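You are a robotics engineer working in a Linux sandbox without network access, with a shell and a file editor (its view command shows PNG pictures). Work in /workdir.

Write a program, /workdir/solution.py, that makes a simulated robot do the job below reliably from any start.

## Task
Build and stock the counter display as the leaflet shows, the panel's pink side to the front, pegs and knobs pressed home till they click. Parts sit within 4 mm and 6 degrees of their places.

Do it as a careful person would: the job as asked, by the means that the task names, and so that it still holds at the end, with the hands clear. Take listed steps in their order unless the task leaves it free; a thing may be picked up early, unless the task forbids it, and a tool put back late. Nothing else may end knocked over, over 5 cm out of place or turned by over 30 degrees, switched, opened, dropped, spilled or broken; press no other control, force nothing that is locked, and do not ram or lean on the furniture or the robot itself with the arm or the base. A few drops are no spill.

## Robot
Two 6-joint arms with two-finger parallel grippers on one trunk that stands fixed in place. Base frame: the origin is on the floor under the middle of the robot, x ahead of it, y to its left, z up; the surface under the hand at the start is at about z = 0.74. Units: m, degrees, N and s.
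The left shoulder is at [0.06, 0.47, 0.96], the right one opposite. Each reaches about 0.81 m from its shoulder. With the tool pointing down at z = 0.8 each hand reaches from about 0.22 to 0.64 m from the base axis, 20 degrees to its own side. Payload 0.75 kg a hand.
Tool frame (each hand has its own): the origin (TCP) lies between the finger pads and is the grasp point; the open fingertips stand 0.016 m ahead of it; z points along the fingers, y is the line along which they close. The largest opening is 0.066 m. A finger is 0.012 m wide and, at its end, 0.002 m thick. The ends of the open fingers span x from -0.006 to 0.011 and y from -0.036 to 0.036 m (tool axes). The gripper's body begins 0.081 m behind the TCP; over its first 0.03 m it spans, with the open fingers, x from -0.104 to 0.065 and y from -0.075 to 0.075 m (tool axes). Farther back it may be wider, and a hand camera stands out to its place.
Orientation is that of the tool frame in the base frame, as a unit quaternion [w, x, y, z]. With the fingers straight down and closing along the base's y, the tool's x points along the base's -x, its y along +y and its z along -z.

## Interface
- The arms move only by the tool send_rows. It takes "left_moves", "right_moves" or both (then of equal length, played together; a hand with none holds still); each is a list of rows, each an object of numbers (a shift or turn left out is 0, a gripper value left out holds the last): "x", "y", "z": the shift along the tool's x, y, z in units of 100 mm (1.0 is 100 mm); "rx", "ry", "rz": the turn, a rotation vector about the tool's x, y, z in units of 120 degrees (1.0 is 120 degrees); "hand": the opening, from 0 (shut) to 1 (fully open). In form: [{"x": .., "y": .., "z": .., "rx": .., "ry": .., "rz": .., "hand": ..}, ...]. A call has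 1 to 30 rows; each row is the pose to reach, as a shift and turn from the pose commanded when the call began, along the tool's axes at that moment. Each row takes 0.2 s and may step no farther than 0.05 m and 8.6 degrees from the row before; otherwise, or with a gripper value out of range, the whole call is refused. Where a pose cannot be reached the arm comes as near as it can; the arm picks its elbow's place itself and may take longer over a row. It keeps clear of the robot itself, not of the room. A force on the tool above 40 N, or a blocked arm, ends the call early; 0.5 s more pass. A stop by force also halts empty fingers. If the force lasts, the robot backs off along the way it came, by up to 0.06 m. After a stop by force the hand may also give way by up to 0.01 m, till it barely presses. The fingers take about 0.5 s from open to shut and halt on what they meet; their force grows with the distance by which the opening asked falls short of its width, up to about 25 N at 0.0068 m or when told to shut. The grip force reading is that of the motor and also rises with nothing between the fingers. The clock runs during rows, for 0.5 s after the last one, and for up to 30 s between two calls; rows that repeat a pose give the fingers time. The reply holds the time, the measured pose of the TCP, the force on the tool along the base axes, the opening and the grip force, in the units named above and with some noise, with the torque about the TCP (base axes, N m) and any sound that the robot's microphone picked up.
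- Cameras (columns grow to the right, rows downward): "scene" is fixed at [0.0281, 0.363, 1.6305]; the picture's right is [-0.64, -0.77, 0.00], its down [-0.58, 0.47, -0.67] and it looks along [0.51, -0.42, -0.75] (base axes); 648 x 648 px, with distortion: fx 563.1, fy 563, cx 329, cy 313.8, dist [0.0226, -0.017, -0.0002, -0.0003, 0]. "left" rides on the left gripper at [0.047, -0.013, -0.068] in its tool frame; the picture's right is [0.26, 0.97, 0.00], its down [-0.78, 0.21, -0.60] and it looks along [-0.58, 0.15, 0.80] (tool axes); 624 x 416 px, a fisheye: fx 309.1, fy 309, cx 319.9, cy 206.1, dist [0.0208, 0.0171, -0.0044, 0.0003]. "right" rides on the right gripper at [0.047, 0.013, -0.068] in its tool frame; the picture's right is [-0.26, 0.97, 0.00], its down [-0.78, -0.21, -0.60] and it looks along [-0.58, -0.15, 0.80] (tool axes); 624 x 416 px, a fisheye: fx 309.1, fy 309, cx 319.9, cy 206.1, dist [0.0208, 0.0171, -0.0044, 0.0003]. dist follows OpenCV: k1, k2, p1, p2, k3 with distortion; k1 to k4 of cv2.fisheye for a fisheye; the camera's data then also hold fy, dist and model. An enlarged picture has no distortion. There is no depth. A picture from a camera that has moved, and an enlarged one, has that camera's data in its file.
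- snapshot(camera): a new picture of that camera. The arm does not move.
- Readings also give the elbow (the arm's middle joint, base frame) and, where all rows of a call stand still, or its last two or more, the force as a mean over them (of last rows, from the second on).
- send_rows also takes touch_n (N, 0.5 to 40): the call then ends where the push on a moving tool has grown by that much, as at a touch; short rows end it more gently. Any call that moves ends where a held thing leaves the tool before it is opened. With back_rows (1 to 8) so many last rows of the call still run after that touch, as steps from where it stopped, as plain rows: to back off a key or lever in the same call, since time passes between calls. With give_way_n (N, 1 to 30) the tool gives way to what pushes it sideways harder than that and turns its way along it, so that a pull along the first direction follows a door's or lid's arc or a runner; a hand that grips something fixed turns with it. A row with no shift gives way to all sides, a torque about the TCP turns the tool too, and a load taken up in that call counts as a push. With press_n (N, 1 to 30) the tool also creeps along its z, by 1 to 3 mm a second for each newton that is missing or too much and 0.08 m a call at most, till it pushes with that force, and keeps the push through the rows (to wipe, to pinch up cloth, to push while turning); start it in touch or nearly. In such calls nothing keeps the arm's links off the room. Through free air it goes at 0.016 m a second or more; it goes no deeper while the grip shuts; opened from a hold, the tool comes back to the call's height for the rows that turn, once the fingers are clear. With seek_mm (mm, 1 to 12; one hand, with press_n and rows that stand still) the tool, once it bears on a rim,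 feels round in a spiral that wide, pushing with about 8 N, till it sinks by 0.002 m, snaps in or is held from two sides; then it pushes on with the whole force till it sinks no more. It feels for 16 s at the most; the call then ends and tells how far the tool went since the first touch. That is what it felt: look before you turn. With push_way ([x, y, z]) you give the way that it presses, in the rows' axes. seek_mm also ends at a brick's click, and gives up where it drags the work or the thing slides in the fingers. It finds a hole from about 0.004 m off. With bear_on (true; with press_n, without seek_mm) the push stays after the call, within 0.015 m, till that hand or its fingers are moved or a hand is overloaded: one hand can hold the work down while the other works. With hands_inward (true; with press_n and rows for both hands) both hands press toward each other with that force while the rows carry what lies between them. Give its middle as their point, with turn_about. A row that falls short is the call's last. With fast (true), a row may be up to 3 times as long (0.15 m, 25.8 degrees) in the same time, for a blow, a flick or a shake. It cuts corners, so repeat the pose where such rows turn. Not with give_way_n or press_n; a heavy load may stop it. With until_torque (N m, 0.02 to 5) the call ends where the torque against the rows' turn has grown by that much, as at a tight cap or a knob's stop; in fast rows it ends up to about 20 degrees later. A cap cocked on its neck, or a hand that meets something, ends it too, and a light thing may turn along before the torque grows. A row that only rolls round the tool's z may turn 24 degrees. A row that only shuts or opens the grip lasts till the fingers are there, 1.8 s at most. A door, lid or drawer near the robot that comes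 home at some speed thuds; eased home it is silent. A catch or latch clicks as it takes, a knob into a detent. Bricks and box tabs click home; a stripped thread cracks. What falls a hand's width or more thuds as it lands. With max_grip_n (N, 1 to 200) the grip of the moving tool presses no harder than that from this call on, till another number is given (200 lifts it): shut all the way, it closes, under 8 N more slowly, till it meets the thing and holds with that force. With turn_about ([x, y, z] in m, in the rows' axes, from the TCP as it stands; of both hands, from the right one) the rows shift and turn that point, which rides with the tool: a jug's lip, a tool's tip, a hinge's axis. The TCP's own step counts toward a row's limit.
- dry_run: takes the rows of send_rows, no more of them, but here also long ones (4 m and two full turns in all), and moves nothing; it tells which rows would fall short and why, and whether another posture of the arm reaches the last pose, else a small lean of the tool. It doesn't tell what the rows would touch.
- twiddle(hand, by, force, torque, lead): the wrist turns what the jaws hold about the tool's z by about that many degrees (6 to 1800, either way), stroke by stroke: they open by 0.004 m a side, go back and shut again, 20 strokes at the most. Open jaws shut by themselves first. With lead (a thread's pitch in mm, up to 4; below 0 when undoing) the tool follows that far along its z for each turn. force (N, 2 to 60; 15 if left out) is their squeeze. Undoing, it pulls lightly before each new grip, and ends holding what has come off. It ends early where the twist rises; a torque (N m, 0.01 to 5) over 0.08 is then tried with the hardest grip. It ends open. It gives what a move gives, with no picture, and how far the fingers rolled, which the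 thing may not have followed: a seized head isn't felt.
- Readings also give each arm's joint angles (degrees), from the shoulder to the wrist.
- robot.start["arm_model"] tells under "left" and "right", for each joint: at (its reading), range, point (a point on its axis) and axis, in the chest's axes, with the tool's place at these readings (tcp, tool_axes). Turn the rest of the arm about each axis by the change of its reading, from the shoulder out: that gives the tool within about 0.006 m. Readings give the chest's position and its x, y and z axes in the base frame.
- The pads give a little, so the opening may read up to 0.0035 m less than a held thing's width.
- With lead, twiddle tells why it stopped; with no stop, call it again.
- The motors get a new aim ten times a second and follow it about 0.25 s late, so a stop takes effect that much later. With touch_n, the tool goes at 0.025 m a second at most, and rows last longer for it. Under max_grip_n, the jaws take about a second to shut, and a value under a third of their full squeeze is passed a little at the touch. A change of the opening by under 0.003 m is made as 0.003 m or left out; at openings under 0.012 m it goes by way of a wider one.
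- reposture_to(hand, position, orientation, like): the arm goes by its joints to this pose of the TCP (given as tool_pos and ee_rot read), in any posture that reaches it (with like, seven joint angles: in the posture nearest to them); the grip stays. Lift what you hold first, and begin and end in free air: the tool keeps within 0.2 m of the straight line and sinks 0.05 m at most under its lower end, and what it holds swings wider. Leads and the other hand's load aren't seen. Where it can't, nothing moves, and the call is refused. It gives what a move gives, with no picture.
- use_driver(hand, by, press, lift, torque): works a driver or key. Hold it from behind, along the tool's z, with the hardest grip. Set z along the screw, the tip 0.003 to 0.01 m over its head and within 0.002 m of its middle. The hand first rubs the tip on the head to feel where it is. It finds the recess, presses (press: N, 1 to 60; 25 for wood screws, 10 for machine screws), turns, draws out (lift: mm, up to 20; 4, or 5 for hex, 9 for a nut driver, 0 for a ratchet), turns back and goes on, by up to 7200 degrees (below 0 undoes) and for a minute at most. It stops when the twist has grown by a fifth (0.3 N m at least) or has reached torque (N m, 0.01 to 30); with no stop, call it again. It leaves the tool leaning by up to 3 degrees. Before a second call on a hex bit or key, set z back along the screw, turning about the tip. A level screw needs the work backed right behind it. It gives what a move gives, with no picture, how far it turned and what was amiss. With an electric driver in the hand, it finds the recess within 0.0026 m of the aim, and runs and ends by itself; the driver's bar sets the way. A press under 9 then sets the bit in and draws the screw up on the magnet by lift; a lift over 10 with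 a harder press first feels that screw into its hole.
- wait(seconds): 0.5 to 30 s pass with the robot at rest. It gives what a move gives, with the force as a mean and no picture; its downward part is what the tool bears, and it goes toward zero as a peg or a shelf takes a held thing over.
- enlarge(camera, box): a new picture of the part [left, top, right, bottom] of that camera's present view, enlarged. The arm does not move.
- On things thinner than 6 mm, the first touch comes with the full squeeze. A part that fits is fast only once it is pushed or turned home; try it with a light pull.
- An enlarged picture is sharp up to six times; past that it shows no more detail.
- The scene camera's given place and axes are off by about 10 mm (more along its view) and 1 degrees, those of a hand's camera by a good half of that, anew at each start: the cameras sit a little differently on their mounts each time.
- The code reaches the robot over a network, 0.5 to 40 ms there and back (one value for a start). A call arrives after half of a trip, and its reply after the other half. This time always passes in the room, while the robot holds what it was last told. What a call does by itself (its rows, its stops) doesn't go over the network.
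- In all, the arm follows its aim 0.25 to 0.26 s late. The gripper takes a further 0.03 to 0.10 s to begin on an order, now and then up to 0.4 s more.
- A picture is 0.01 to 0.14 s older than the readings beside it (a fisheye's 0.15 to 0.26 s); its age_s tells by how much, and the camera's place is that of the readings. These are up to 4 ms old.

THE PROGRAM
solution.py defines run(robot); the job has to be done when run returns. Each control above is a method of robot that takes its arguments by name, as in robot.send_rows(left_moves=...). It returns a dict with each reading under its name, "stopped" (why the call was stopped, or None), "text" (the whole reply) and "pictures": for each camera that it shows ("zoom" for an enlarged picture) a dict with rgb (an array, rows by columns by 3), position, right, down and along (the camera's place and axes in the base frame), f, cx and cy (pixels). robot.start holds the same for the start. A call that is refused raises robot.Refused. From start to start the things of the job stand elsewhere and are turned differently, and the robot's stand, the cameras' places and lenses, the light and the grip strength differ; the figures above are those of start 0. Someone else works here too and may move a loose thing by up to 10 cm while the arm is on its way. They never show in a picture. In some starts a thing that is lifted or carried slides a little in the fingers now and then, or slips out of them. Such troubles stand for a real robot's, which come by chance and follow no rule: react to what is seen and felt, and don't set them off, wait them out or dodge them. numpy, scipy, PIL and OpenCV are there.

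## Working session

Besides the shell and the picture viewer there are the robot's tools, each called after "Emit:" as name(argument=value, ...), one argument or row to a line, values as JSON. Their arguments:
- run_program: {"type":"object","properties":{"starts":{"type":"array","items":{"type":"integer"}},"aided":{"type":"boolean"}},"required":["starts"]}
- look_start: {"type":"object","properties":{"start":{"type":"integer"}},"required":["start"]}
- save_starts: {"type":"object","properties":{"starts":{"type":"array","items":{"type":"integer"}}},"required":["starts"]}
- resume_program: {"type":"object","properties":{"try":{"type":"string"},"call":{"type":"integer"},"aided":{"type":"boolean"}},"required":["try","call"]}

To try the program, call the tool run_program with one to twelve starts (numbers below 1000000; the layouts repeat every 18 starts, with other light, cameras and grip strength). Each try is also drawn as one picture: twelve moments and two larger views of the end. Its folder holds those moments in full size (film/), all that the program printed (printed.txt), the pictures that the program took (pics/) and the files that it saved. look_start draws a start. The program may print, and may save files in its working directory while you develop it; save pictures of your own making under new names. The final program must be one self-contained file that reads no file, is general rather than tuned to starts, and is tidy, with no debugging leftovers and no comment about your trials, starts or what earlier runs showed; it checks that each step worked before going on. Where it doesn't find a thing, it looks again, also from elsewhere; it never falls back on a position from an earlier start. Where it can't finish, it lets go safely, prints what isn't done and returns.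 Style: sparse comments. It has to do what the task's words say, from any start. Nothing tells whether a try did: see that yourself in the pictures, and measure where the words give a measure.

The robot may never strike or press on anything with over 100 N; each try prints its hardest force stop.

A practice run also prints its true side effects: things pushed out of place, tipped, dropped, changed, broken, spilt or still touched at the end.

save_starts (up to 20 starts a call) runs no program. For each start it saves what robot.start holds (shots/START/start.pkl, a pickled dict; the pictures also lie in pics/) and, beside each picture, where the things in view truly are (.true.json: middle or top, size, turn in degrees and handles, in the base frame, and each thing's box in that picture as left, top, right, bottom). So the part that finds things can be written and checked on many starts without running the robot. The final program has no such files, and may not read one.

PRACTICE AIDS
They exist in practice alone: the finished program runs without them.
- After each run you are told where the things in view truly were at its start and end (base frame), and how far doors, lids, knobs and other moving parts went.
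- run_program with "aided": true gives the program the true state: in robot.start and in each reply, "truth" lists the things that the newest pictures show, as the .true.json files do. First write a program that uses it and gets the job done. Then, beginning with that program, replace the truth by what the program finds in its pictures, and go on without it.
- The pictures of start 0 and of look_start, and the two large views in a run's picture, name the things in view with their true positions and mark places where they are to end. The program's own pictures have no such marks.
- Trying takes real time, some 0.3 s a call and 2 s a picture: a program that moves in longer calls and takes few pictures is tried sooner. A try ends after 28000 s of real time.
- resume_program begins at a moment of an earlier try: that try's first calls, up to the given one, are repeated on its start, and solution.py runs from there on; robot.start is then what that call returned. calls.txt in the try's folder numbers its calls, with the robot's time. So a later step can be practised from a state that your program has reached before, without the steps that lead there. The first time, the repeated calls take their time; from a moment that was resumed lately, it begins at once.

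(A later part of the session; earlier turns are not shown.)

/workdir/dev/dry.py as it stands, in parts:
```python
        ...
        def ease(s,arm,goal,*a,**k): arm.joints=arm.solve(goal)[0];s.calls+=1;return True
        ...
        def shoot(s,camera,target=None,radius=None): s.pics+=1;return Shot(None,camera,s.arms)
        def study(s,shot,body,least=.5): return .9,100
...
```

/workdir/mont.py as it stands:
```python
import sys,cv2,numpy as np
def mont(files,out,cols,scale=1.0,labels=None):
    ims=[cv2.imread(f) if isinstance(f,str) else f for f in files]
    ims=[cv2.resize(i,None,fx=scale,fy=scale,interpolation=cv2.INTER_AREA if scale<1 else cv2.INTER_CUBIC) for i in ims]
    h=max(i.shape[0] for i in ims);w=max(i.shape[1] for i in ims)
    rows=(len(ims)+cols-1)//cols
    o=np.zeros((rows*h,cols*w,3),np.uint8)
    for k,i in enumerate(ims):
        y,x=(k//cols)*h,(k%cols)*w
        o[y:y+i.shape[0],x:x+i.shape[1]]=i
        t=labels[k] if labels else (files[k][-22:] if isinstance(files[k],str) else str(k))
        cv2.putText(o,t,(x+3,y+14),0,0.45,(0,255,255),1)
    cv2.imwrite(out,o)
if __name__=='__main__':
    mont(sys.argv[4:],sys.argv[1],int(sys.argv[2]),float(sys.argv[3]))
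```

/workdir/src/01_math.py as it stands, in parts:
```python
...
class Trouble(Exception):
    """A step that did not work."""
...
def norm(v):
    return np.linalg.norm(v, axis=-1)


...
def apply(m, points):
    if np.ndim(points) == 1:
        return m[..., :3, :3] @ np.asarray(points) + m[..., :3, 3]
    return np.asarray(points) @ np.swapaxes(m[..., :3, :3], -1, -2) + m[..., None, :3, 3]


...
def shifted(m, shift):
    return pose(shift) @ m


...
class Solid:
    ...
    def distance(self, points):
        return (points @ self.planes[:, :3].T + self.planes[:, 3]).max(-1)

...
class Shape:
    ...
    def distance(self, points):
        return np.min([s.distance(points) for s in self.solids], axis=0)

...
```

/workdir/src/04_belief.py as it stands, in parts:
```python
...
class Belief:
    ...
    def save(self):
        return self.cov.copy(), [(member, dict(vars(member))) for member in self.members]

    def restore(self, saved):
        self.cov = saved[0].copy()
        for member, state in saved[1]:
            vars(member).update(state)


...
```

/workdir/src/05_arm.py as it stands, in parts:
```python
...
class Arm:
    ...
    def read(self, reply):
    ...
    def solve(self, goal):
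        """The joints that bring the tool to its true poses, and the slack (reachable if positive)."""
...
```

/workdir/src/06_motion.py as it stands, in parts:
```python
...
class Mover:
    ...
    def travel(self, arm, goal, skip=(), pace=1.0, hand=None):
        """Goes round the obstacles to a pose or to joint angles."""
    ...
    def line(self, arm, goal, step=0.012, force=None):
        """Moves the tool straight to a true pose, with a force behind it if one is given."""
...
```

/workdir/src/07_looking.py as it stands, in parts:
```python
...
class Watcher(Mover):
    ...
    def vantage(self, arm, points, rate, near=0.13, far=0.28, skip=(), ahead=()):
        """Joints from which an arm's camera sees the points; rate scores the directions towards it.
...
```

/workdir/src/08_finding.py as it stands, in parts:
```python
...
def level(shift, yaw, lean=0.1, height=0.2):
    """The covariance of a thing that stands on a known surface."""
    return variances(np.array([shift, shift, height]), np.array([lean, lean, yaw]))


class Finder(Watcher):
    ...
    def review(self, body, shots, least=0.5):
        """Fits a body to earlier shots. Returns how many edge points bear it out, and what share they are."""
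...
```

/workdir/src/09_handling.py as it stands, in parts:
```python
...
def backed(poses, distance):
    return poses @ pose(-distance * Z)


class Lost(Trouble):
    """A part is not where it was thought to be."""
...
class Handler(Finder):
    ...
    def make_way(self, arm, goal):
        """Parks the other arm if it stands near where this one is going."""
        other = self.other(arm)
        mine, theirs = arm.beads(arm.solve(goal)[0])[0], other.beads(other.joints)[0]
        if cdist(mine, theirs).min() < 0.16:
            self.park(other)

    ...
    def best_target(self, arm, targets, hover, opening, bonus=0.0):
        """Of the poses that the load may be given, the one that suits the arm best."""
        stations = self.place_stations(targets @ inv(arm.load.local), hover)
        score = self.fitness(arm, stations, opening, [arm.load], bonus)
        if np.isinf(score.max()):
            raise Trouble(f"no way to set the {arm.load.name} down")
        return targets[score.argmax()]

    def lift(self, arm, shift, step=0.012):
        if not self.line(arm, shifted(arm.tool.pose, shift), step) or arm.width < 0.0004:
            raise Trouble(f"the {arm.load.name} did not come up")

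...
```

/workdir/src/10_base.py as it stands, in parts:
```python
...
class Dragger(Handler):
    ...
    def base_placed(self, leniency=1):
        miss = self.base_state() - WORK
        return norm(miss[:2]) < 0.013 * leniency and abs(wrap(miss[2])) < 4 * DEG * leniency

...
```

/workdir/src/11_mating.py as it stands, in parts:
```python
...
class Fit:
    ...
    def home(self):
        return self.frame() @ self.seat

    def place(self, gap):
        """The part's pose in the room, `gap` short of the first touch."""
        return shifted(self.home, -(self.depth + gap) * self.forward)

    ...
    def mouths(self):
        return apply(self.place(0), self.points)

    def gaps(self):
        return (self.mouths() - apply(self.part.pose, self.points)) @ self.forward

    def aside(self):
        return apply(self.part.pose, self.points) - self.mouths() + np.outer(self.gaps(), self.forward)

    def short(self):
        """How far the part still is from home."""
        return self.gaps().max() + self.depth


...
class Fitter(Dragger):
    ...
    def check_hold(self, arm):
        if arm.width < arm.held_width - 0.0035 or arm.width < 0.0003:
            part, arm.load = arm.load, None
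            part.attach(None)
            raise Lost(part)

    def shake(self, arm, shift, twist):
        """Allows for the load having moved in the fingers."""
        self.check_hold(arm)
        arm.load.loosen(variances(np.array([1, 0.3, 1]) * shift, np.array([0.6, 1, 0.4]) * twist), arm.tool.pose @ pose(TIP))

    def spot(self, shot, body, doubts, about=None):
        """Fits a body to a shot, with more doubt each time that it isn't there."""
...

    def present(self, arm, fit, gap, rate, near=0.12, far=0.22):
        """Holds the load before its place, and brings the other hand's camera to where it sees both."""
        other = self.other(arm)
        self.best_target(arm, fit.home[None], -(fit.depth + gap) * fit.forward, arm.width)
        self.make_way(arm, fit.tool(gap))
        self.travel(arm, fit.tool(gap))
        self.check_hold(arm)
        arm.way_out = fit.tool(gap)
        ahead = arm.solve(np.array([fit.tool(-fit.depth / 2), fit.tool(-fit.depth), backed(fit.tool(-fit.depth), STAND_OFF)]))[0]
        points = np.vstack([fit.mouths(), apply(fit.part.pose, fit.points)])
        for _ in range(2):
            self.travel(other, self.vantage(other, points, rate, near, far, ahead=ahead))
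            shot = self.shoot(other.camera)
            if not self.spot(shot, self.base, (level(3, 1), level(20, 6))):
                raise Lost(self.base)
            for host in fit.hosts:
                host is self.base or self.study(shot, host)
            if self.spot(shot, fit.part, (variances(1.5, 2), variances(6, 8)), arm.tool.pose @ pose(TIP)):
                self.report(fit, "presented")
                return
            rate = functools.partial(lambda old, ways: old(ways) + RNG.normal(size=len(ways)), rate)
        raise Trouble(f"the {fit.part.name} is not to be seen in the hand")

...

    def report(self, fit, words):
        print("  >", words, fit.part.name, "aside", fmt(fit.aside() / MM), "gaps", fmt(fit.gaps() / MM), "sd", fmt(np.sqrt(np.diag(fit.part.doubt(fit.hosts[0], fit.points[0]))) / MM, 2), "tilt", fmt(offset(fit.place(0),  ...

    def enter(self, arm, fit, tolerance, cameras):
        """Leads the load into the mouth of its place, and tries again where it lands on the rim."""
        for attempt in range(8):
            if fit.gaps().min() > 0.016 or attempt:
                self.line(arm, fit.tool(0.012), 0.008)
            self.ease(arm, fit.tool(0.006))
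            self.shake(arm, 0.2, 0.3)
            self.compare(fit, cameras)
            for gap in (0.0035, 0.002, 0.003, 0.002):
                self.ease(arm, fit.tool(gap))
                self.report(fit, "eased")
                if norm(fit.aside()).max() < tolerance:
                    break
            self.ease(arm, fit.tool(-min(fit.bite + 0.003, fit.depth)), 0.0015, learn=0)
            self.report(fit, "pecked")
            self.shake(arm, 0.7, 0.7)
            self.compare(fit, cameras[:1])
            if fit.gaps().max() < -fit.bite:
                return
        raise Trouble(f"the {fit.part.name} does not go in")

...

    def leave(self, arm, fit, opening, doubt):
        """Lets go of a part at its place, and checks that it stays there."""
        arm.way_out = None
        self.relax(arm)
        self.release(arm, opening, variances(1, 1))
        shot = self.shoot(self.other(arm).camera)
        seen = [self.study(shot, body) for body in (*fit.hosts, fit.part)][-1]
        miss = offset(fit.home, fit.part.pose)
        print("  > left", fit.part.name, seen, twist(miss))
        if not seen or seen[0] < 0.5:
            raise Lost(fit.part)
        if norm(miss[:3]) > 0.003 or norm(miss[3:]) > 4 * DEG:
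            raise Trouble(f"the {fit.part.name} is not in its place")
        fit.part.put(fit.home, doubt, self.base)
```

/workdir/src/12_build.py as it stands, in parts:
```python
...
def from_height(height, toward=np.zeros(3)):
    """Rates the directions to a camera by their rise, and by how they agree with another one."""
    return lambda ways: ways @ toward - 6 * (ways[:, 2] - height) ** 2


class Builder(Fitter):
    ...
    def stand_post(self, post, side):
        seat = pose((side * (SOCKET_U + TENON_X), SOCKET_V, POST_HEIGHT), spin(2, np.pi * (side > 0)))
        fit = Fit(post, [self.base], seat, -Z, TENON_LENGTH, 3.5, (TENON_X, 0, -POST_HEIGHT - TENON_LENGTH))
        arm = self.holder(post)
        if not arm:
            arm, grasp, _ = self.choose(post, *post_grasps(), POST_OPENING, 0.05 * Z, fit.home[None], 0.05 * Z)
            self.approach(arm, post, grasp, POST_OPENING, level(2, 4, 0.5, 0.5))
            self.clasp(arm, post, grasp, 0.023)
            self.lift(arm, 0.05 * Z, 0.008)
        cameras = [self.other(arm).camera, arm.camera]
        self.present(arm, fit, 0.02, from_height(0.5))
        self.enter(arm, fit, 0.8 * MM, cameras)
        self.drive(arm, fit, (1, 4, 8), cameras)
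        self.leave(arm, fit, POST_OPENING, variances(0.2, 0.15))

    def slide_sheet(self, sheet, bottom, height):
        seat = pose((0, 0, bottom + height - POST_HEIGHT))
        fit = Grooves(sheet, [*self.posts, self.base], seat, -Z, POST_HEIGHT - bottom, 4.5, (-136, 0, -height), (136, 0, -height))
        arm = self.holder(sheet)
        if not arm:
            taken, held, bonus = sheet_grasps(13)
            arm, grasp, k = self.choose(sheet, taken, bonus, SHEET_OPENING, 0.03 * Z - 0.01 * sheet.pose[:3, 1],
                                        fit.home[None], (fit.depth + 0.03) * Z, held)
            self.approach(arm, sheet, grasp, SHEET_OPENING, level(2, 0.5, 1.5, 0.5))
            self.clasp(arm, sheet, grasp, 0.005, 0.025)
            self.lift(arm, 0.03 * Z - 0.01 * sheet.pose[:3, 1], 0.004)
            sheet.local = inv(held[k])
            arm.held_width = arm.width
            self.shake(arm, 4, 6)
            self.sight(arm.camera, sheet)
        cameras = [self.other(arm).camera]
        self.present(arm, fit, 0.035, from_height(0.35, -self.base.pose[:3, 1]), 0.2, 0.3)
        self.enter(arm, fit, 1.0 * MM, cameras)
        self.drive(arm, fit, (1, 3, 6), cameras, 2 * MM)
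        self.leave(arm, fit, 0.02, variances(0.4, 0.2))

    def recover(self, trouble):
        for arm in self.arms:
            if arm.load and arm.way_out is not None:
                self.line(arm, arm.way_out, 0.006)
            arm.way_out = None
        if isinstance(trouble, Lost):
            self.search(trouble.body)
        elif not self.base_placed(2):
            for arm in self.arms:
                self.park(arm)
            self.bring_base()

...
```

```bash
cd /workdir && sed -n 150,400p runs/029_start3/log.txt | grep -v "^#" | cut -c1-160 | tail -60; python3 mont.py v/a.png 3 0.6 runs/029_start3/ov/0133_002_r.jpg runs/029_start3/ov/0135_003_r.jpg runs/029_start3/ov/0138_004_r.jpg runs/029_start3/ov/0139_005_l.jpg runs/029_start3/ov/0145_006_r.jpg runs/029_start3/ov/0168_013_r.jpg
```

```text
  > eased post aside [2.0 1.0 0.0] gaps [3.6] sd [0.60 0.63 0.91] tilt [0.3 0.3 0.1]
  > eased post aside [2.5 0.0 0.0] gaps [3.7] sd [0.60 0.64 0.91] tilt [0.5 0.4 0.7]
  > eased post aside [1.5 1.4 -0.0] gaps [3.9] sd [0.61 0.65 0.91] tilt [-0.8 -0.4 -0.2]
  > eased post aside [0.2 -0.8 0.0] gaps [3.6] sd [0.62 0.65 0.92] tilt [0.1 0.5 0.1]
  > pecked post aside [2.2 -3.4 0.0] gaps [3.0] sd [0.63 0.66 0.92] tilt [-1.0 0.7 -0.3]
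   see 0195_021_r base 0.00 0 [0.0 0.0 -0.0][-0.0 -0.0 -0.0]
   see 0195_021_r post 0.08 12 [-0.4 0.1 -0.9][0.5 -0.4 -0.0]
  > seen post aside [2.2 -3.4 0.0] gaps [3.0] sd [0.84 1.54 1.16] tilt [-1.0 0.7 -0.3]
   see 0198_022_r base 0.00 0 [-0.0 -0.0 0.0][0.0 0.0 0.0]
   see 0198_022_r post 0.24 32 [-4.2 -0.4 -0.1][0.9 -3.3 -0.5]
   see 0199_023_l base out of sight
   see 0199_023_l post 0.47 68 [-1.4 -0.2 -0.2][0.5 -1.5 -0.0]
  > seen post aside [-3.0 3.3 -0.0] gaps [3.3] sd [0.72 0.81 1.10] tilt [1.1 -1.4 0.5]
  > eased post aside [0.3 0.9 -0.0] gaps [1.5] sd [0.73 0.83 1.11] tilt [0.7 -0.1 0.5]
  > eased post aside [0.4 -0.6 0.0] gaps [1.1] sd [0.74 0.83 1.11] tilt [0.0 0.2 0.1]
  > pecked post aside [1.2 -2.8 0.0] gaps [-1.3] sd [0.74 0.84 1.12] tilt [0.1 0.7 0.1]
   see 0203_024_r base 0.01 0 [-0.0 -0.0 -0.0][-0.0 0.0 -0.0]
   see 0203_024_r post 0.15 21 [-1.6 0.1 0.3][0.7 -2.0 -0.3]
  > seen post aside [1.2 -2.8 0.0] gaps [-1.3] sd [0.93 1.63 1.32] tilt [0.1 0.7 0.1]
   see 0206_025_r base 0.00 0 [0.0 -0.0 -0.0][-0.0 -0.0 -0.0]
   see 0206_025_r post 0.24 35 [-2.8 0.1 0.7][0.5 -2.7 0.1]
   see 0207_026_l base out of sight
   see 0207_026_l post 0.47 70 [-1.5 -1.3 -0.6][1.0 -1.2 -0.1]
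  > seen post aside [-6.1 1.5 -0.0] gaps [2.1] sd [0.76 0.88 1.18] tilt [1.5 -1.4 -0.1]
  > eased post aside [-1.9 -0.1 -0.0] gaps [0.8] sd [0.77 0.89 1.19] tilt [0.8 -0.1 0.2]
  > eased post aside [-1.5 -0.6 -0.0] gaps [1.2] sd [0.77 0.90 1.19] tilt [0.4 0.0 0.1]
  > eased post aside [-1.6 -0.2 -0.0] gaps [1.4] sd [0.77 0.89 1.19] tilt [-0.3 -0.3 -0.4]
  > eased post aside [-1.3 -0.5 -0.0] gaps [0.8] sd [0.77 0.90 1.19] tilt [0.1 -0.0 -0.0]
  > pecked post aside [0.0 -2.8 0.0] gaps [-0.6] sd [0.77 0.90 1.20] tilt [0.2 0.7 0.2]
   see 0213_027_r base 0.00 0 [0.0 -0.0 -0.0][-0.0 0.0 -0.0]
   see 0213_027_r post 0.11 15 [0.3 0.4 -1.0][0.4 -0.2 -0.1]
  > seen post aside [0.0 -2.8 0.0] gaps [-0.6] sd [0.95 1.67 1.39] tilt [0.2 0.7 0.2]
the post does not go in
no way to set the post down
no way to set the post down
no way to set the post down
no way to set the post down
no way to set the post down
Traceback (most recent call last):
  File "/workdir/dev/harness.py", line 75, in steps
    try: job.persist(f,*a)
         ~~~~~~~~~~~^^^^^^
  File "/workdir/src/12_build.py", line 100, in persist
    raise trouble
  File "/workdir/src/12_build.py", line 96, in persist
    return step(*parts)
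  File "/workdir/src/12_build.py", line 51, in stand_post
    self.present(arm, fit, 0.02, from_height(0.5))
    ~~~~~~~~~~~~^^^^^^^^^^^^^^^^^^^^^^^^^^^^^^^^^^
  File "/workdir/src/11_mating.py", line 85, in present
    self.best_target(arm, fit.home[None], -(fit.depth + gap) * fit.forward, arm.width)
    ~~~~~~~~~~~~~~~~^^^^^^^^^^^^^^^^^^^^^^^^^^^^^^^^^^^^^^^^^^^^^^^^^^^^^^^^^^^^^^^^^^
  File "/workdir/src/09_handling.py", line 131, in best_target
    raise Trouble(f"no way to set the {arm.load.name} down")
lib.Trouble: no way to set the post down
```

View /workdir/v/a.png

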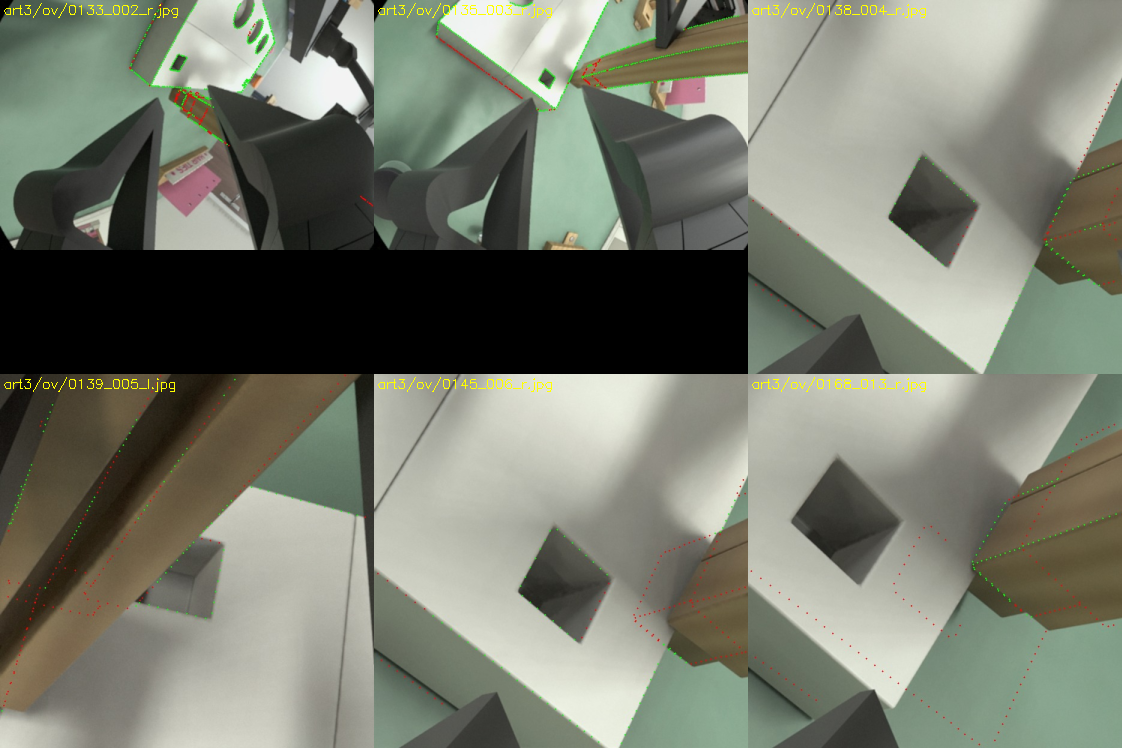

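```bash
cd /workdir && ls runs/029_start3/film runs/029_start3/pics | head -40; cat runs/029_start3/calls.txt | sed -n 120,140p | cut -c1-200; cat runs/029_start3/printed.txt | tail -20 | cut -c1-300
```

```text
runs/029_start3/film:
00_208s.png
01_220s.png
02_236s.png
03_236s.png
04_250s.png
05_263s.png
06_278s.png
07_293s.png
08_309s.png
09_309s.png
10_326s.png
11_340s.png

runs/029_start3/pics:
147_left.json
147_left.png
150_left.json
150_left.png
152_left.json
152_left.png
161_right.json
161_right.png
163_right.json
163_right.png
167_zoom.json
167_zoom.png
168_zoom.json
168_zoom.png
175_zoom.json
175_zoom.png
178_zoom.json
178_zoom.png
179_zoom.json
179_zoom.png
185_zoom.json
185_zoom.png
189_zoom.json
189_zoom.png
190_zoom.json
120 207.9 s send_rows
121 207.9 s snapshot
122 209.1 s reposture_to
123 215.9 s send_rows
124 215.9 s snapshot
125 217.7 s send_rows
126 217.7 s snapshot
127 219.8 s send_rows
128 220.7 s send_rows
129 223.2 s send_rows
130 230.5 s send_rows
131 235.8 s send_rows
132 240.6 s send_rows
133 240.7 s snapshot
134 244.8 s send_rows
135 244.8 s snapshot
136 247.3 s send_rows
137 249.6 s send_rows
138 249.6 s enlarge
139 249.8 s enlarge
140 252.2 s send_rows
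FAILED post1 lib.Trouble: no way to set the post down
```

View /workdir/runs/029_start3/film.png

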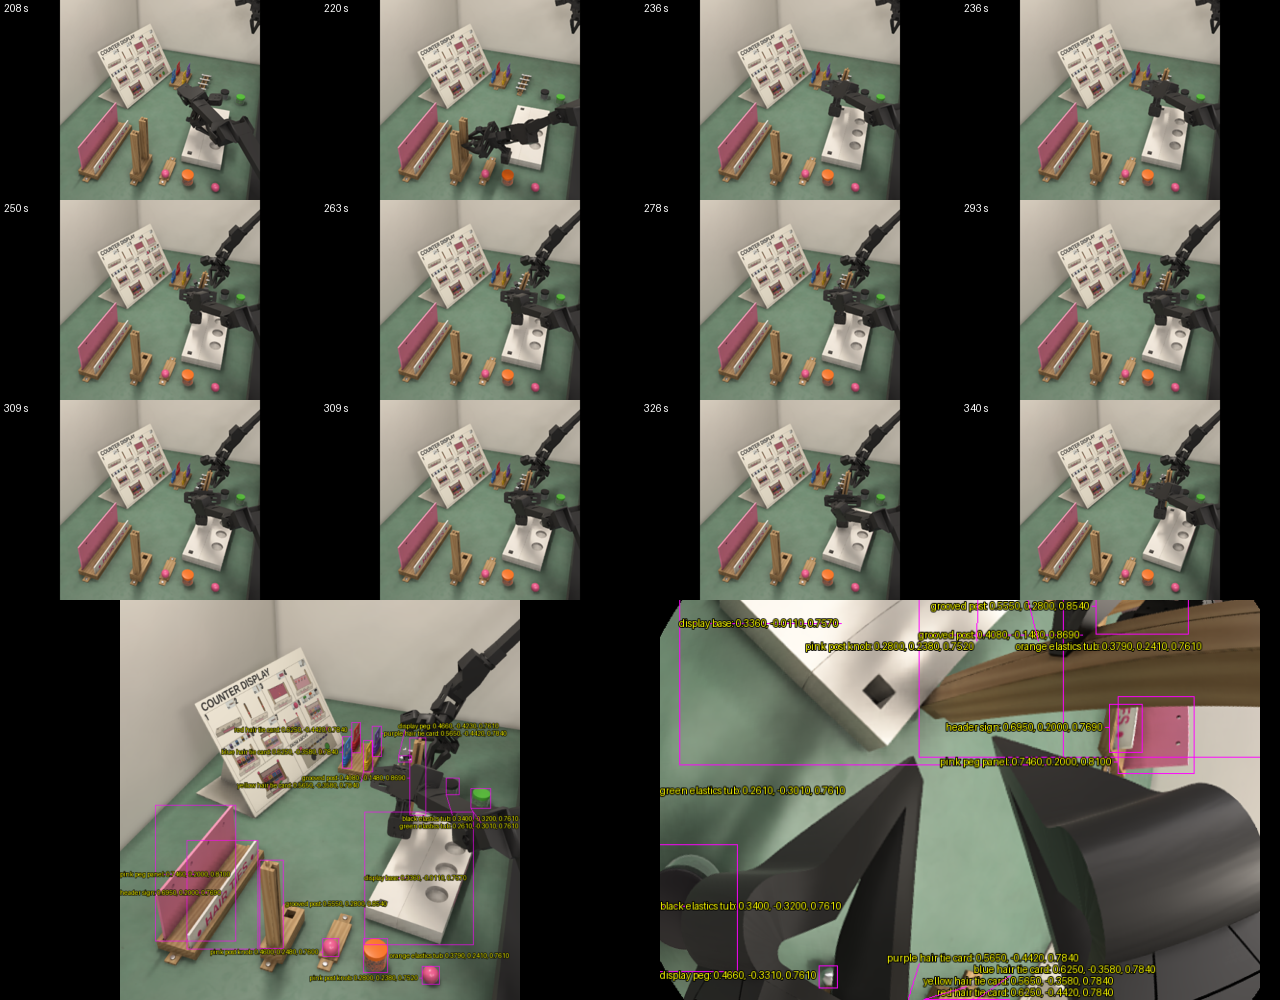

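```bash
cd /workdir && python3 mont.py v/a.png 2 1.0 runs/029_start3/ov/0126_001_l.jpg runs/029_start3/ov/0135_003_r.jpg runs/029_start3/film/01_220s.png runs/029_start3/film/02_236s.png; cat runs/029_start3/calls.txt | sed -n 140,150p
```

```text
140 252.2 s send_rows
141 254.5 s send_rows
142 256.9 s send_rows
143 259.2 s send_rows
144 262.9 s send_rows
145 262.9 s enlarge
146 265.0 s send_rows
147 266.8 s send_rows
148 266.8 s enlarge
149 266.9 s enlarge
150 268.5 s send_rows
```

View /workdir/v/a.png

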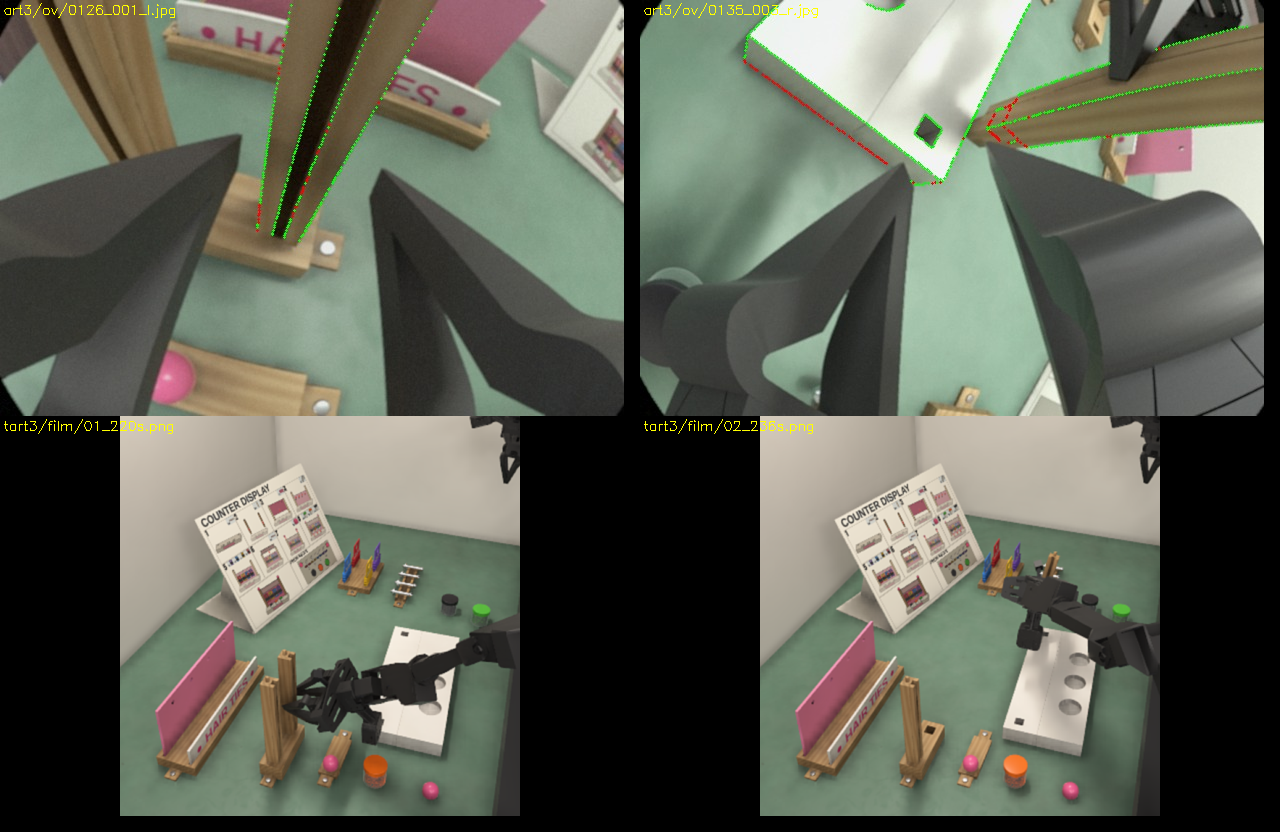

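```bash
cd /workdir && python3 - <<'E'
import re
p='src/11_mating.py';s=open(p).read()
a=s.index('    def present(');b=s.index('    def report(')
s=s[:a]+'''    def find_in_hand(self, arm, shots):
        """Measures how the load sits in the fingers, in which it may have slid or swung."""
        part, tool, before = arm.load, arm.tool.pose, self.belief.save()
        down = -Z * [1, 1, 1] + tool[2, 1] * tool[:3, 1]
        best = (0.0, before)
        for slid, shift, twist in [(0, 1.5, 2), (0, 4, 10)] + [(slid, 5, 6) for slid in np.arange(0.01, 0.06, 0.01)]:
            part.local = inv(tool) @ shifted(part.pose, slid * down)
            if part.shape.distance(apply(inv(part.local), TIP[None] - 0.008 * Z))[0] < 0.012:
                self.shake(arm, shift, twist)
                good, share = self.review(part, shots, 0.45)
                if share > 0.5 and good * share > 1.04 * best[0]:
                    best = (good * share, self.belief.save())
            self.belief.restore(before)
        self.belief.restore(best[1])
        return best[0] > 0

    def regard(self, arm, fit):
        """Finds the hosts and the load again in whole pictures. Returns whether the load was seen."""
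        shot = self.shoot(self.other(arm).camera)
        if not self.spot(shot, self.base, (level(3, 1), level(20, 6))):
            raise Lost(self.base)
        for host in fit.hosts:
            host is self.base or self.study(shot, host)
        seen = self.find_in_hand(arm, [shot, self.shoot(arm.camera)])
        self.report(fit, "regarded")
        return seen

    def present(self, arm, fit, gap, rate, near=0.12, far=0.22):
        """Holds the load before its place, and brings the other hand's camera to where it sees both."""
        other = self.other(arm)
        self.best_target(arm, fit.home[None], -(fit.depth + gap) * fit.forward, arm.width)
        self.make_way(arm, fit.tool(gap))
        self.travel(arm, fit.tool(gap))
        self.check_hold(arm)
        arm.way_out = fit.tool(gap)
        ahead = arm.solve(np.array([fit.tool(0), fit.tool(-fit.depth), backed(fit.tool(-fit.depth), STAND_OFF)]))[0]
        points = np.vstack([fit.mouths(), apply(fit.part.pose, fit.points)])
        for _ in range(2):
            self.travel(other, self.vantage(other, points, rate, near, far, ahead=ahead))
            if self.regard(arm, fit):
                return
            rate = functools.partial(lambda old, ways: old(ways) + RNG.normal(size=len(ways)), rate)
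        raise Trouble(f"the {fit.part.name} is not to be seen in the hand")

    def compare(self, arm, fit, radius=0.03, both=False):
        """Measures the load against its hosts in enlarged pictures of its leading points."""
        cameras = [self.other(arm).camera] + [arm.camera] * both
        for camera, point in itertools.product(cameras, fit.points):
            gap = np.clip(fit.gaps().mean(), 0, 0.04)
            shot = self.shoot(camera, apply(fit.place(gap / 2), point), radius + gap / 2)
            seen = [self.study(shot, body, 0.45) for body in (*fit.hosts, fit.part)]
            if camera is cameras[0] and any(found and found[0] < 0.3 for found in seen):
                if not self.regard(arm, fit):
                    raise Trouble(f"the {fit.part.name} is not to be seen in the hand")
                break
        self.report(fit, "seen")

'''+s[b:]
a=s.index('    def enter(');b=s.index('    def leave(')
s=s[:a]+'''    def enter(self, arm, fit, tolerance, both):
        """Leads the load into the mouth of its place, and tries again where it lands on the rim."""
        for attempt in range(10):
            if fit.gaps().min() < 0.008:
                self.line(arm, shifted(arm.tool.pose, (fit.gaps().min() - 0.012) * fit.forward), 0.008)
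            elif fit.gaps().min() > 0.016:
                self.line(arm, fit.tool(0.013), 0.008)
            self.ease(arm, fit.tool(0.006))
            self.shake(arm, 0.2, 0.3)
            self.compare(arm, fit, both=both)
            if norm(fit.aside()).max() > 0.008 or fit.gaps().min() < 0.001:
                continue
            for gap in (0.0035, 0.002, 0.003, 0.002):
                self.ease(arm, fit.tool(gap))
                self.report(fit, "eased")
                if norm(fit.aside()).max() < tolerance:
                    break
            self.ease(arm, fit.tool(-min(fit.bite + 0.003, fit.depth)), 0.0015, learn=0)
            self.report(fit, "pecked")
            self.shake(arm, 0.7, 0.7)
            self.compare(arm, fit)
            if fit.gaps().max() < -fit.bite and norm(fit.aside()).max() < 0.004:
                return
        raise Trouble(f"the {fit.part.name} does not go in")

    def drive(self, arm, fit, forces, close=1.0 * MM):
        """Slides an entered load home, and pushes harder each time that it stays short."""
        while fit.short() > 0.03:
            before = fit.short()
            self.line(arm, fit.tool(max(before - 0.045, 0.02) - fit.depth), 0.006)
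            self.shake(arm, 0.7, 0.7)
            self.compare(arm, fit, 0.06)
            if fit.short() > before - 0.005:
                break
        for force in forces:
            self.ease(arm, fit.tool(-fit.depth - 0.001), 0.003, force * fit.forward, 0)
            self.report(fit, "pushed")
            self.shake(arm, 0.7, 0.7)
            self.compare(arm, fit, 0.05)
            if fit.short() < close:
                return
        raise Trouble(f"the {fit.part.name} does not go home")

'''+s[b:]
s=s.replace("down = -Z * [1, 1, 1] + tool","down = -Z + tool")
open(p,'w').write(s)
p='src/12_build.py';s=open(p).read()
s=s.replace('''POST_OPENING, 0.05 * Z, fit.home[None], 0.05 * Z)''','''POST_OPENING, 0.07 * Z, fit.home[None], 0.08 * Z)''')
s=s.replace('''            self.lift(arm, 0.05 * Z, 0.008)
        cameras = [self.other(arm).camera, arm.camera]
        self.present(arm, fit, 0.02, from_height(0.5))
        self.enter(arm, fit, 0.8 * MM, cameras)
        self.drive(arm, fit, (1, 4, 8), cameras)
''','''            self.lift(arm, 0.07 * Z, 0.008)
        self.present(arm, fit, 0.05, from_height(0.5))
        self.enter(arm, fit, 0.8 * MM, True)
        self.drive(arm, fit, (1, 4, 8))
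''')
s=s.replace('''        cameras = [self.other(arm).camera]
''','').replace("1.0 * MM, cameras)","1.0 * MM, False)").replace("(1, 3, 6), cameras, 2","(1, 3, 6), 2")
s=s.replace("self.base_placed(2)","self.base_placed(1.3)")
open(p,'w').write(s)
E
sed -n 1,60p dev/dry.py; cat dev/t1.py; cat dev/log.py
```

```text
from d9 import *
from harness import fmt,twist,reshape,where
import traceback,lib
def dry(cls):
    class Dry(cls):
        rows=0;calls=0;pics=0;worst=9
        def send(s,arm,commands,hand=None,**o):
            s.calls+=1;s.rows+=len(commands)
            if hand is not None: arm.width=hand if hand>0 else getattr(s,'_thick',.01)
            return True
        def follow(s,arm,path,*a,**k):
            cls.follow(s,arm,path,*a,**k);arm.drift*=0;arm.joints=np.array(path[-1]);arm.command=arm.flange(arm.rest(arm.joints));return True
        def ease(s,arm,goal,*a,**k): arm.joints=arm.solve(goal)[0];s.calls+=1;return True
        def resume(s,arm): arm.calls=0
        def settle(s,arm,goal,*a,**k): arm.joints=arm.solve(goal)[0];return True
        def shoot(s,camera,target=None,radius=None): s.pics+=1;return Shot(None,camera,s.arms)
        def study(s,shot,body,least=.5): return .9,100
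        def clasp(s,arm,body,grasp,thickness,*a,**k): s._thick=thickness;return cls.clasp(s,arm,body,grasp,thickness,*a,**k)
    return Dry
def dry_world(k,cls):
    w=world(k,dry(cls));reshape(w);lib.print=lambda *a,**k:None
    for a in w.arms: a.joints=a.solve(aim((0.27,0.45*a.sign,1.07),0,5*DEG))[0]
    return w
def cp(name,cls):
    job,n=pickle.load(open('/workdir/runs/'+name+'.pkl','rb'));job.__class__=dry(cls);reshape(job)
    lib.print=lambda *a,**k:print(*a) if str(a[0]).startswith(('GRASP','no ','the ')) else None
    return job
from dry import *
for name in ('020_start3/base','020_start6/base','020_start9/base'):
    w=cp(name,Builder);w.posts.sort(key=lambda p:-p.position[1])
    for f,*a in ((w.stand_post,w.posts[1],1),(w.stand_post,w.posts[0],-1),(w.slide_sheet,w.panel,0,131),(w.slide_sheet,w.header,131,50)):
        t0=time.time()
        try: f(*a);print('    ',fmt(w.left.joints/DEG,0),fmt(w.right.camera.position,2),round(time.time()-t0,1))
        except Trouble as e: print(e);break
import time,pickle
class Logged:
    """dev wrapper: writes every reply's unusual lines to log.txt"""
    def __init__(s,robot,name='log.txt'):
        s.r=robot;s.start=robot.start;s.Refused=robot.Refused;s.f=open(name,'w');s.n=0;s.before=0;s.last=robot.start
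    def note(s,*a): print(*a,file=s.f,flush=True)
    def __getattr__(s,k):
        fn=getattr(s.r,k)
        def call(**kw):
            try: r=fn(**kw)
            except s.Refused as e:
                s.note('   REFUSED',k,e);raise
            s.n+=1
            if 'left_tool_pos' in r: s.last=r
            usual=('t:','left_','right_','chest ','left joints allow','right joints allow')
            odd=[l for l in r.get('text','').splitlines() if l.strip() and not l.startswith(usual)] if k not in('snapshot','enlarge') else []
            d={a:(len(b) if a.endswith('moves') else b) for a,b in kw.items() if a not in('position','orientation','like')}
            side=[x for x in('left','right') if x+'_moves' in kw or kw.get('hand')==x]
            rd=' '.join(f"{r[x+'_tool_pos']} F{r.get(x+'_mean force',r[x+'_wrist_force'])} w{r[x+'_grip_width']} g{r[x+'_grasp_force']}" for x in side if x+'_tool_pos' in r)
            s.note(f'#{s.n+s.before}',k,d,rd,*odd)
            return r
        return call
```

```bash
cd /workdir/dev && timeout 500 python3 t1.py 2>&1 | tail -30
```

```text
GRASP post left [0.9 0.0 -110.0] z [-0.87 0.00 -0.50] x [-0.50 0.00 0.87] 0.75
     [50 46 73 80 31 79] [0.36 -0.30 0.90] 1.0
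GRASP post left [3.9 7.0 -150.0] z [0.00 0.87 -0.50] x [0.00 -0.50 -0.87] 0.67
     [71 30 117 -85 56 140] [0.42 -0.04 0.90] 1.9
GRASP panel left [8.5 3.2 -10.9] z [0.52 0.41 -0.75] x [-0.82 -0.00 -0.57] -7.07
     [46 27 81 31 46 -58] [0.22 -0.06 1.05] 1.3
GRASP header left [-10.7 2.2 -11.8] z [0.48 0.28 -0.83] x [-0.87 0.00 -0.50] -4.3
     [46 24 74 22 58 -50] [0.22 -0.06 1.04] 0.8
GRASP post left [0.9 0.0 -110.0] z [-0.87 0.00 -0.50] x [-0.50 0.00 0.87] 0.72
     [50 47 72 77 32 85] [0.34 -0.30 0.89] 1.1
GRASP post left [0.9 0.0 -30.0] z [-0.17 0.00 -0.98] x [-0.98 0.00 0.17] 0.71
     [49 33 57 -8 98 -36] [0.24 0.05 0.92] 1.2
GRASP panel left [7.8 3.7 -9.9] z [0.49 0.53 -0.69] x [-0.82 0.00 -0.57] -9.33
     [46 28 79 28 48 -54] [0.22 -0.06 1.05] 0.9
GRASP header left [-1.0 2.6 -11.6] z [0.55 0.31 -0.78] x [-0.82 0.00 -0.57] -4.76
     [45 24 76 26 55 -50] [0.24 -0.09 1.05] 0.8
GRASP post left [0.9 0.0 -110.0] z [-0.87 0.00 -0.50] x [-0.50 0.00 0.87] 0.67
     [50 47 71 76 33 83] [0.35 -0.31 0.91] 1.4
GRASP post left [0.9 0.0 -30.0] z [-0.17 0.00 -0.98] x [-0.98 0.00 0.17] 0.78
     [50 33 56 -9 99 -39] [0.30 0.00 0.89] 1.2
GRASP panel left [8.4 3.3 -10.7] z [0.52 0.44 -0.74] x [-0.82 0.00 -0.57] -7.85
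     [46 29 78 28 49 -57] [0.21 -0.05 1.06] 1.4
GRASP header left [-10.8 2.4 -11.6] z [0.48 0.31 -0.82] x [-0.87 0.00 -0.50] -4.81
     [46 26 71 20 62 -49] [0.20 -0.07 1.05] 0.8
```

Emit:
resume_program(
  try="020_start3",
  call=121,
)

```text
start 3: the program ran to its end; ended at 442 s after 124 calls; force stops 3, the hardest at 40 N; side effects: none; picture: runs/030_start3/film.png
truly, at the start (base frame, m): display base middle [0.566, -0.106, 0.757], turned -87.0 degrees; grooved post middle [0.555, 0.28, 0.854], turned -180.0 degrees; grooved post middle [0.555, 0.21, 0.854], turned -180.0 degrees; pink peg panel middle [0.746, 0.2, 0.81], turned -90.0 degrees; header sign middle [0.695, 0.2, 0.769], turned -90.0 degrees; red hair tie card middle [0.625, -0.442, 0.784], turned -90.0 degrees; yellow hair tie card middle [0.565, -0.358, 0.784], turned -90.0 degrees; blue hair tie card middle [0.625, -0.358, 0.784], turned -90.0 degrees; purple hair tie card middle [0.565, -0.442, 0.784], turned -90.0 degrees; black elastics tub middle [0.41, -0.153, 0.761], turned 78.0 degrees; orange elastics tub middle [0.589, 0.129, 0.761], turned -105.0 degrees; green elastics tub middle [0.328, -0.154, 0.761], turned -139.0 degrees; pink post knob middle [0.46, 0.248, 0.76], turned -90.0 degrees; pink post knob middle [0.361, 0.002, 0.752], turned 44.0 degrees; display peg middle [0.466, -0.331, 0.761], turned -90.0 degrees; display peg middle [0.466, -0.377, 0.761], turned -90.0 degrees
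truly, at the end (base frame, m): display base middle [0.361, -0.009, 0.757], turned -87.0 degrees; grooved post middle [0.401, 0.135, 0.858], turned -87.0 degrees; grooved post middle [0.416, -0.149, 0.858], turned 93.0 degrees; pink peg panel middle [0.753, 0.198, 0.81], turned -90.0 degrees; header sign middle [0.695, 0.2, 0.769], turned -90.0 degrees; red hair tie card middle [0.625, -0.442, 0.784], turned -90.0 degrees; yellow hair tie card middle [0.565, -0.358, 0.784], turned -90.0 degrees; blue hair tie card middle [0.625, -0.358, 0.784], turned -90.0 degrees; purple hair tie card middle [0.565, -0.442, 0.784], turned -90.0 degrees; black elastics tub middle [0.34, -0.32, 0.761], turned 18.0 degrees; orange elastics tub middle [0.379, 0.241, 0.761], turned -105.0 degrees; green elastics tub middle [0.261, -0.301, 0.761], turned -169.0 degrees; pink post knob middle [0.46, 0.248, 0.76], turned -90.0 degrees; pink post knob middle [0.28, 0.238, 0.752], turned -16.0 degrees; display peg middle [0.466, -0.331, 0.761], turned -90.0 degrees; display peg middle [0.466, -0.377, 0.761], turned -90.0 degrees
CHECKPOINT post1 148
CHECKPOINT post2 180
FAILED panel lib.Trouble: the left arm was stopped on its way
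```

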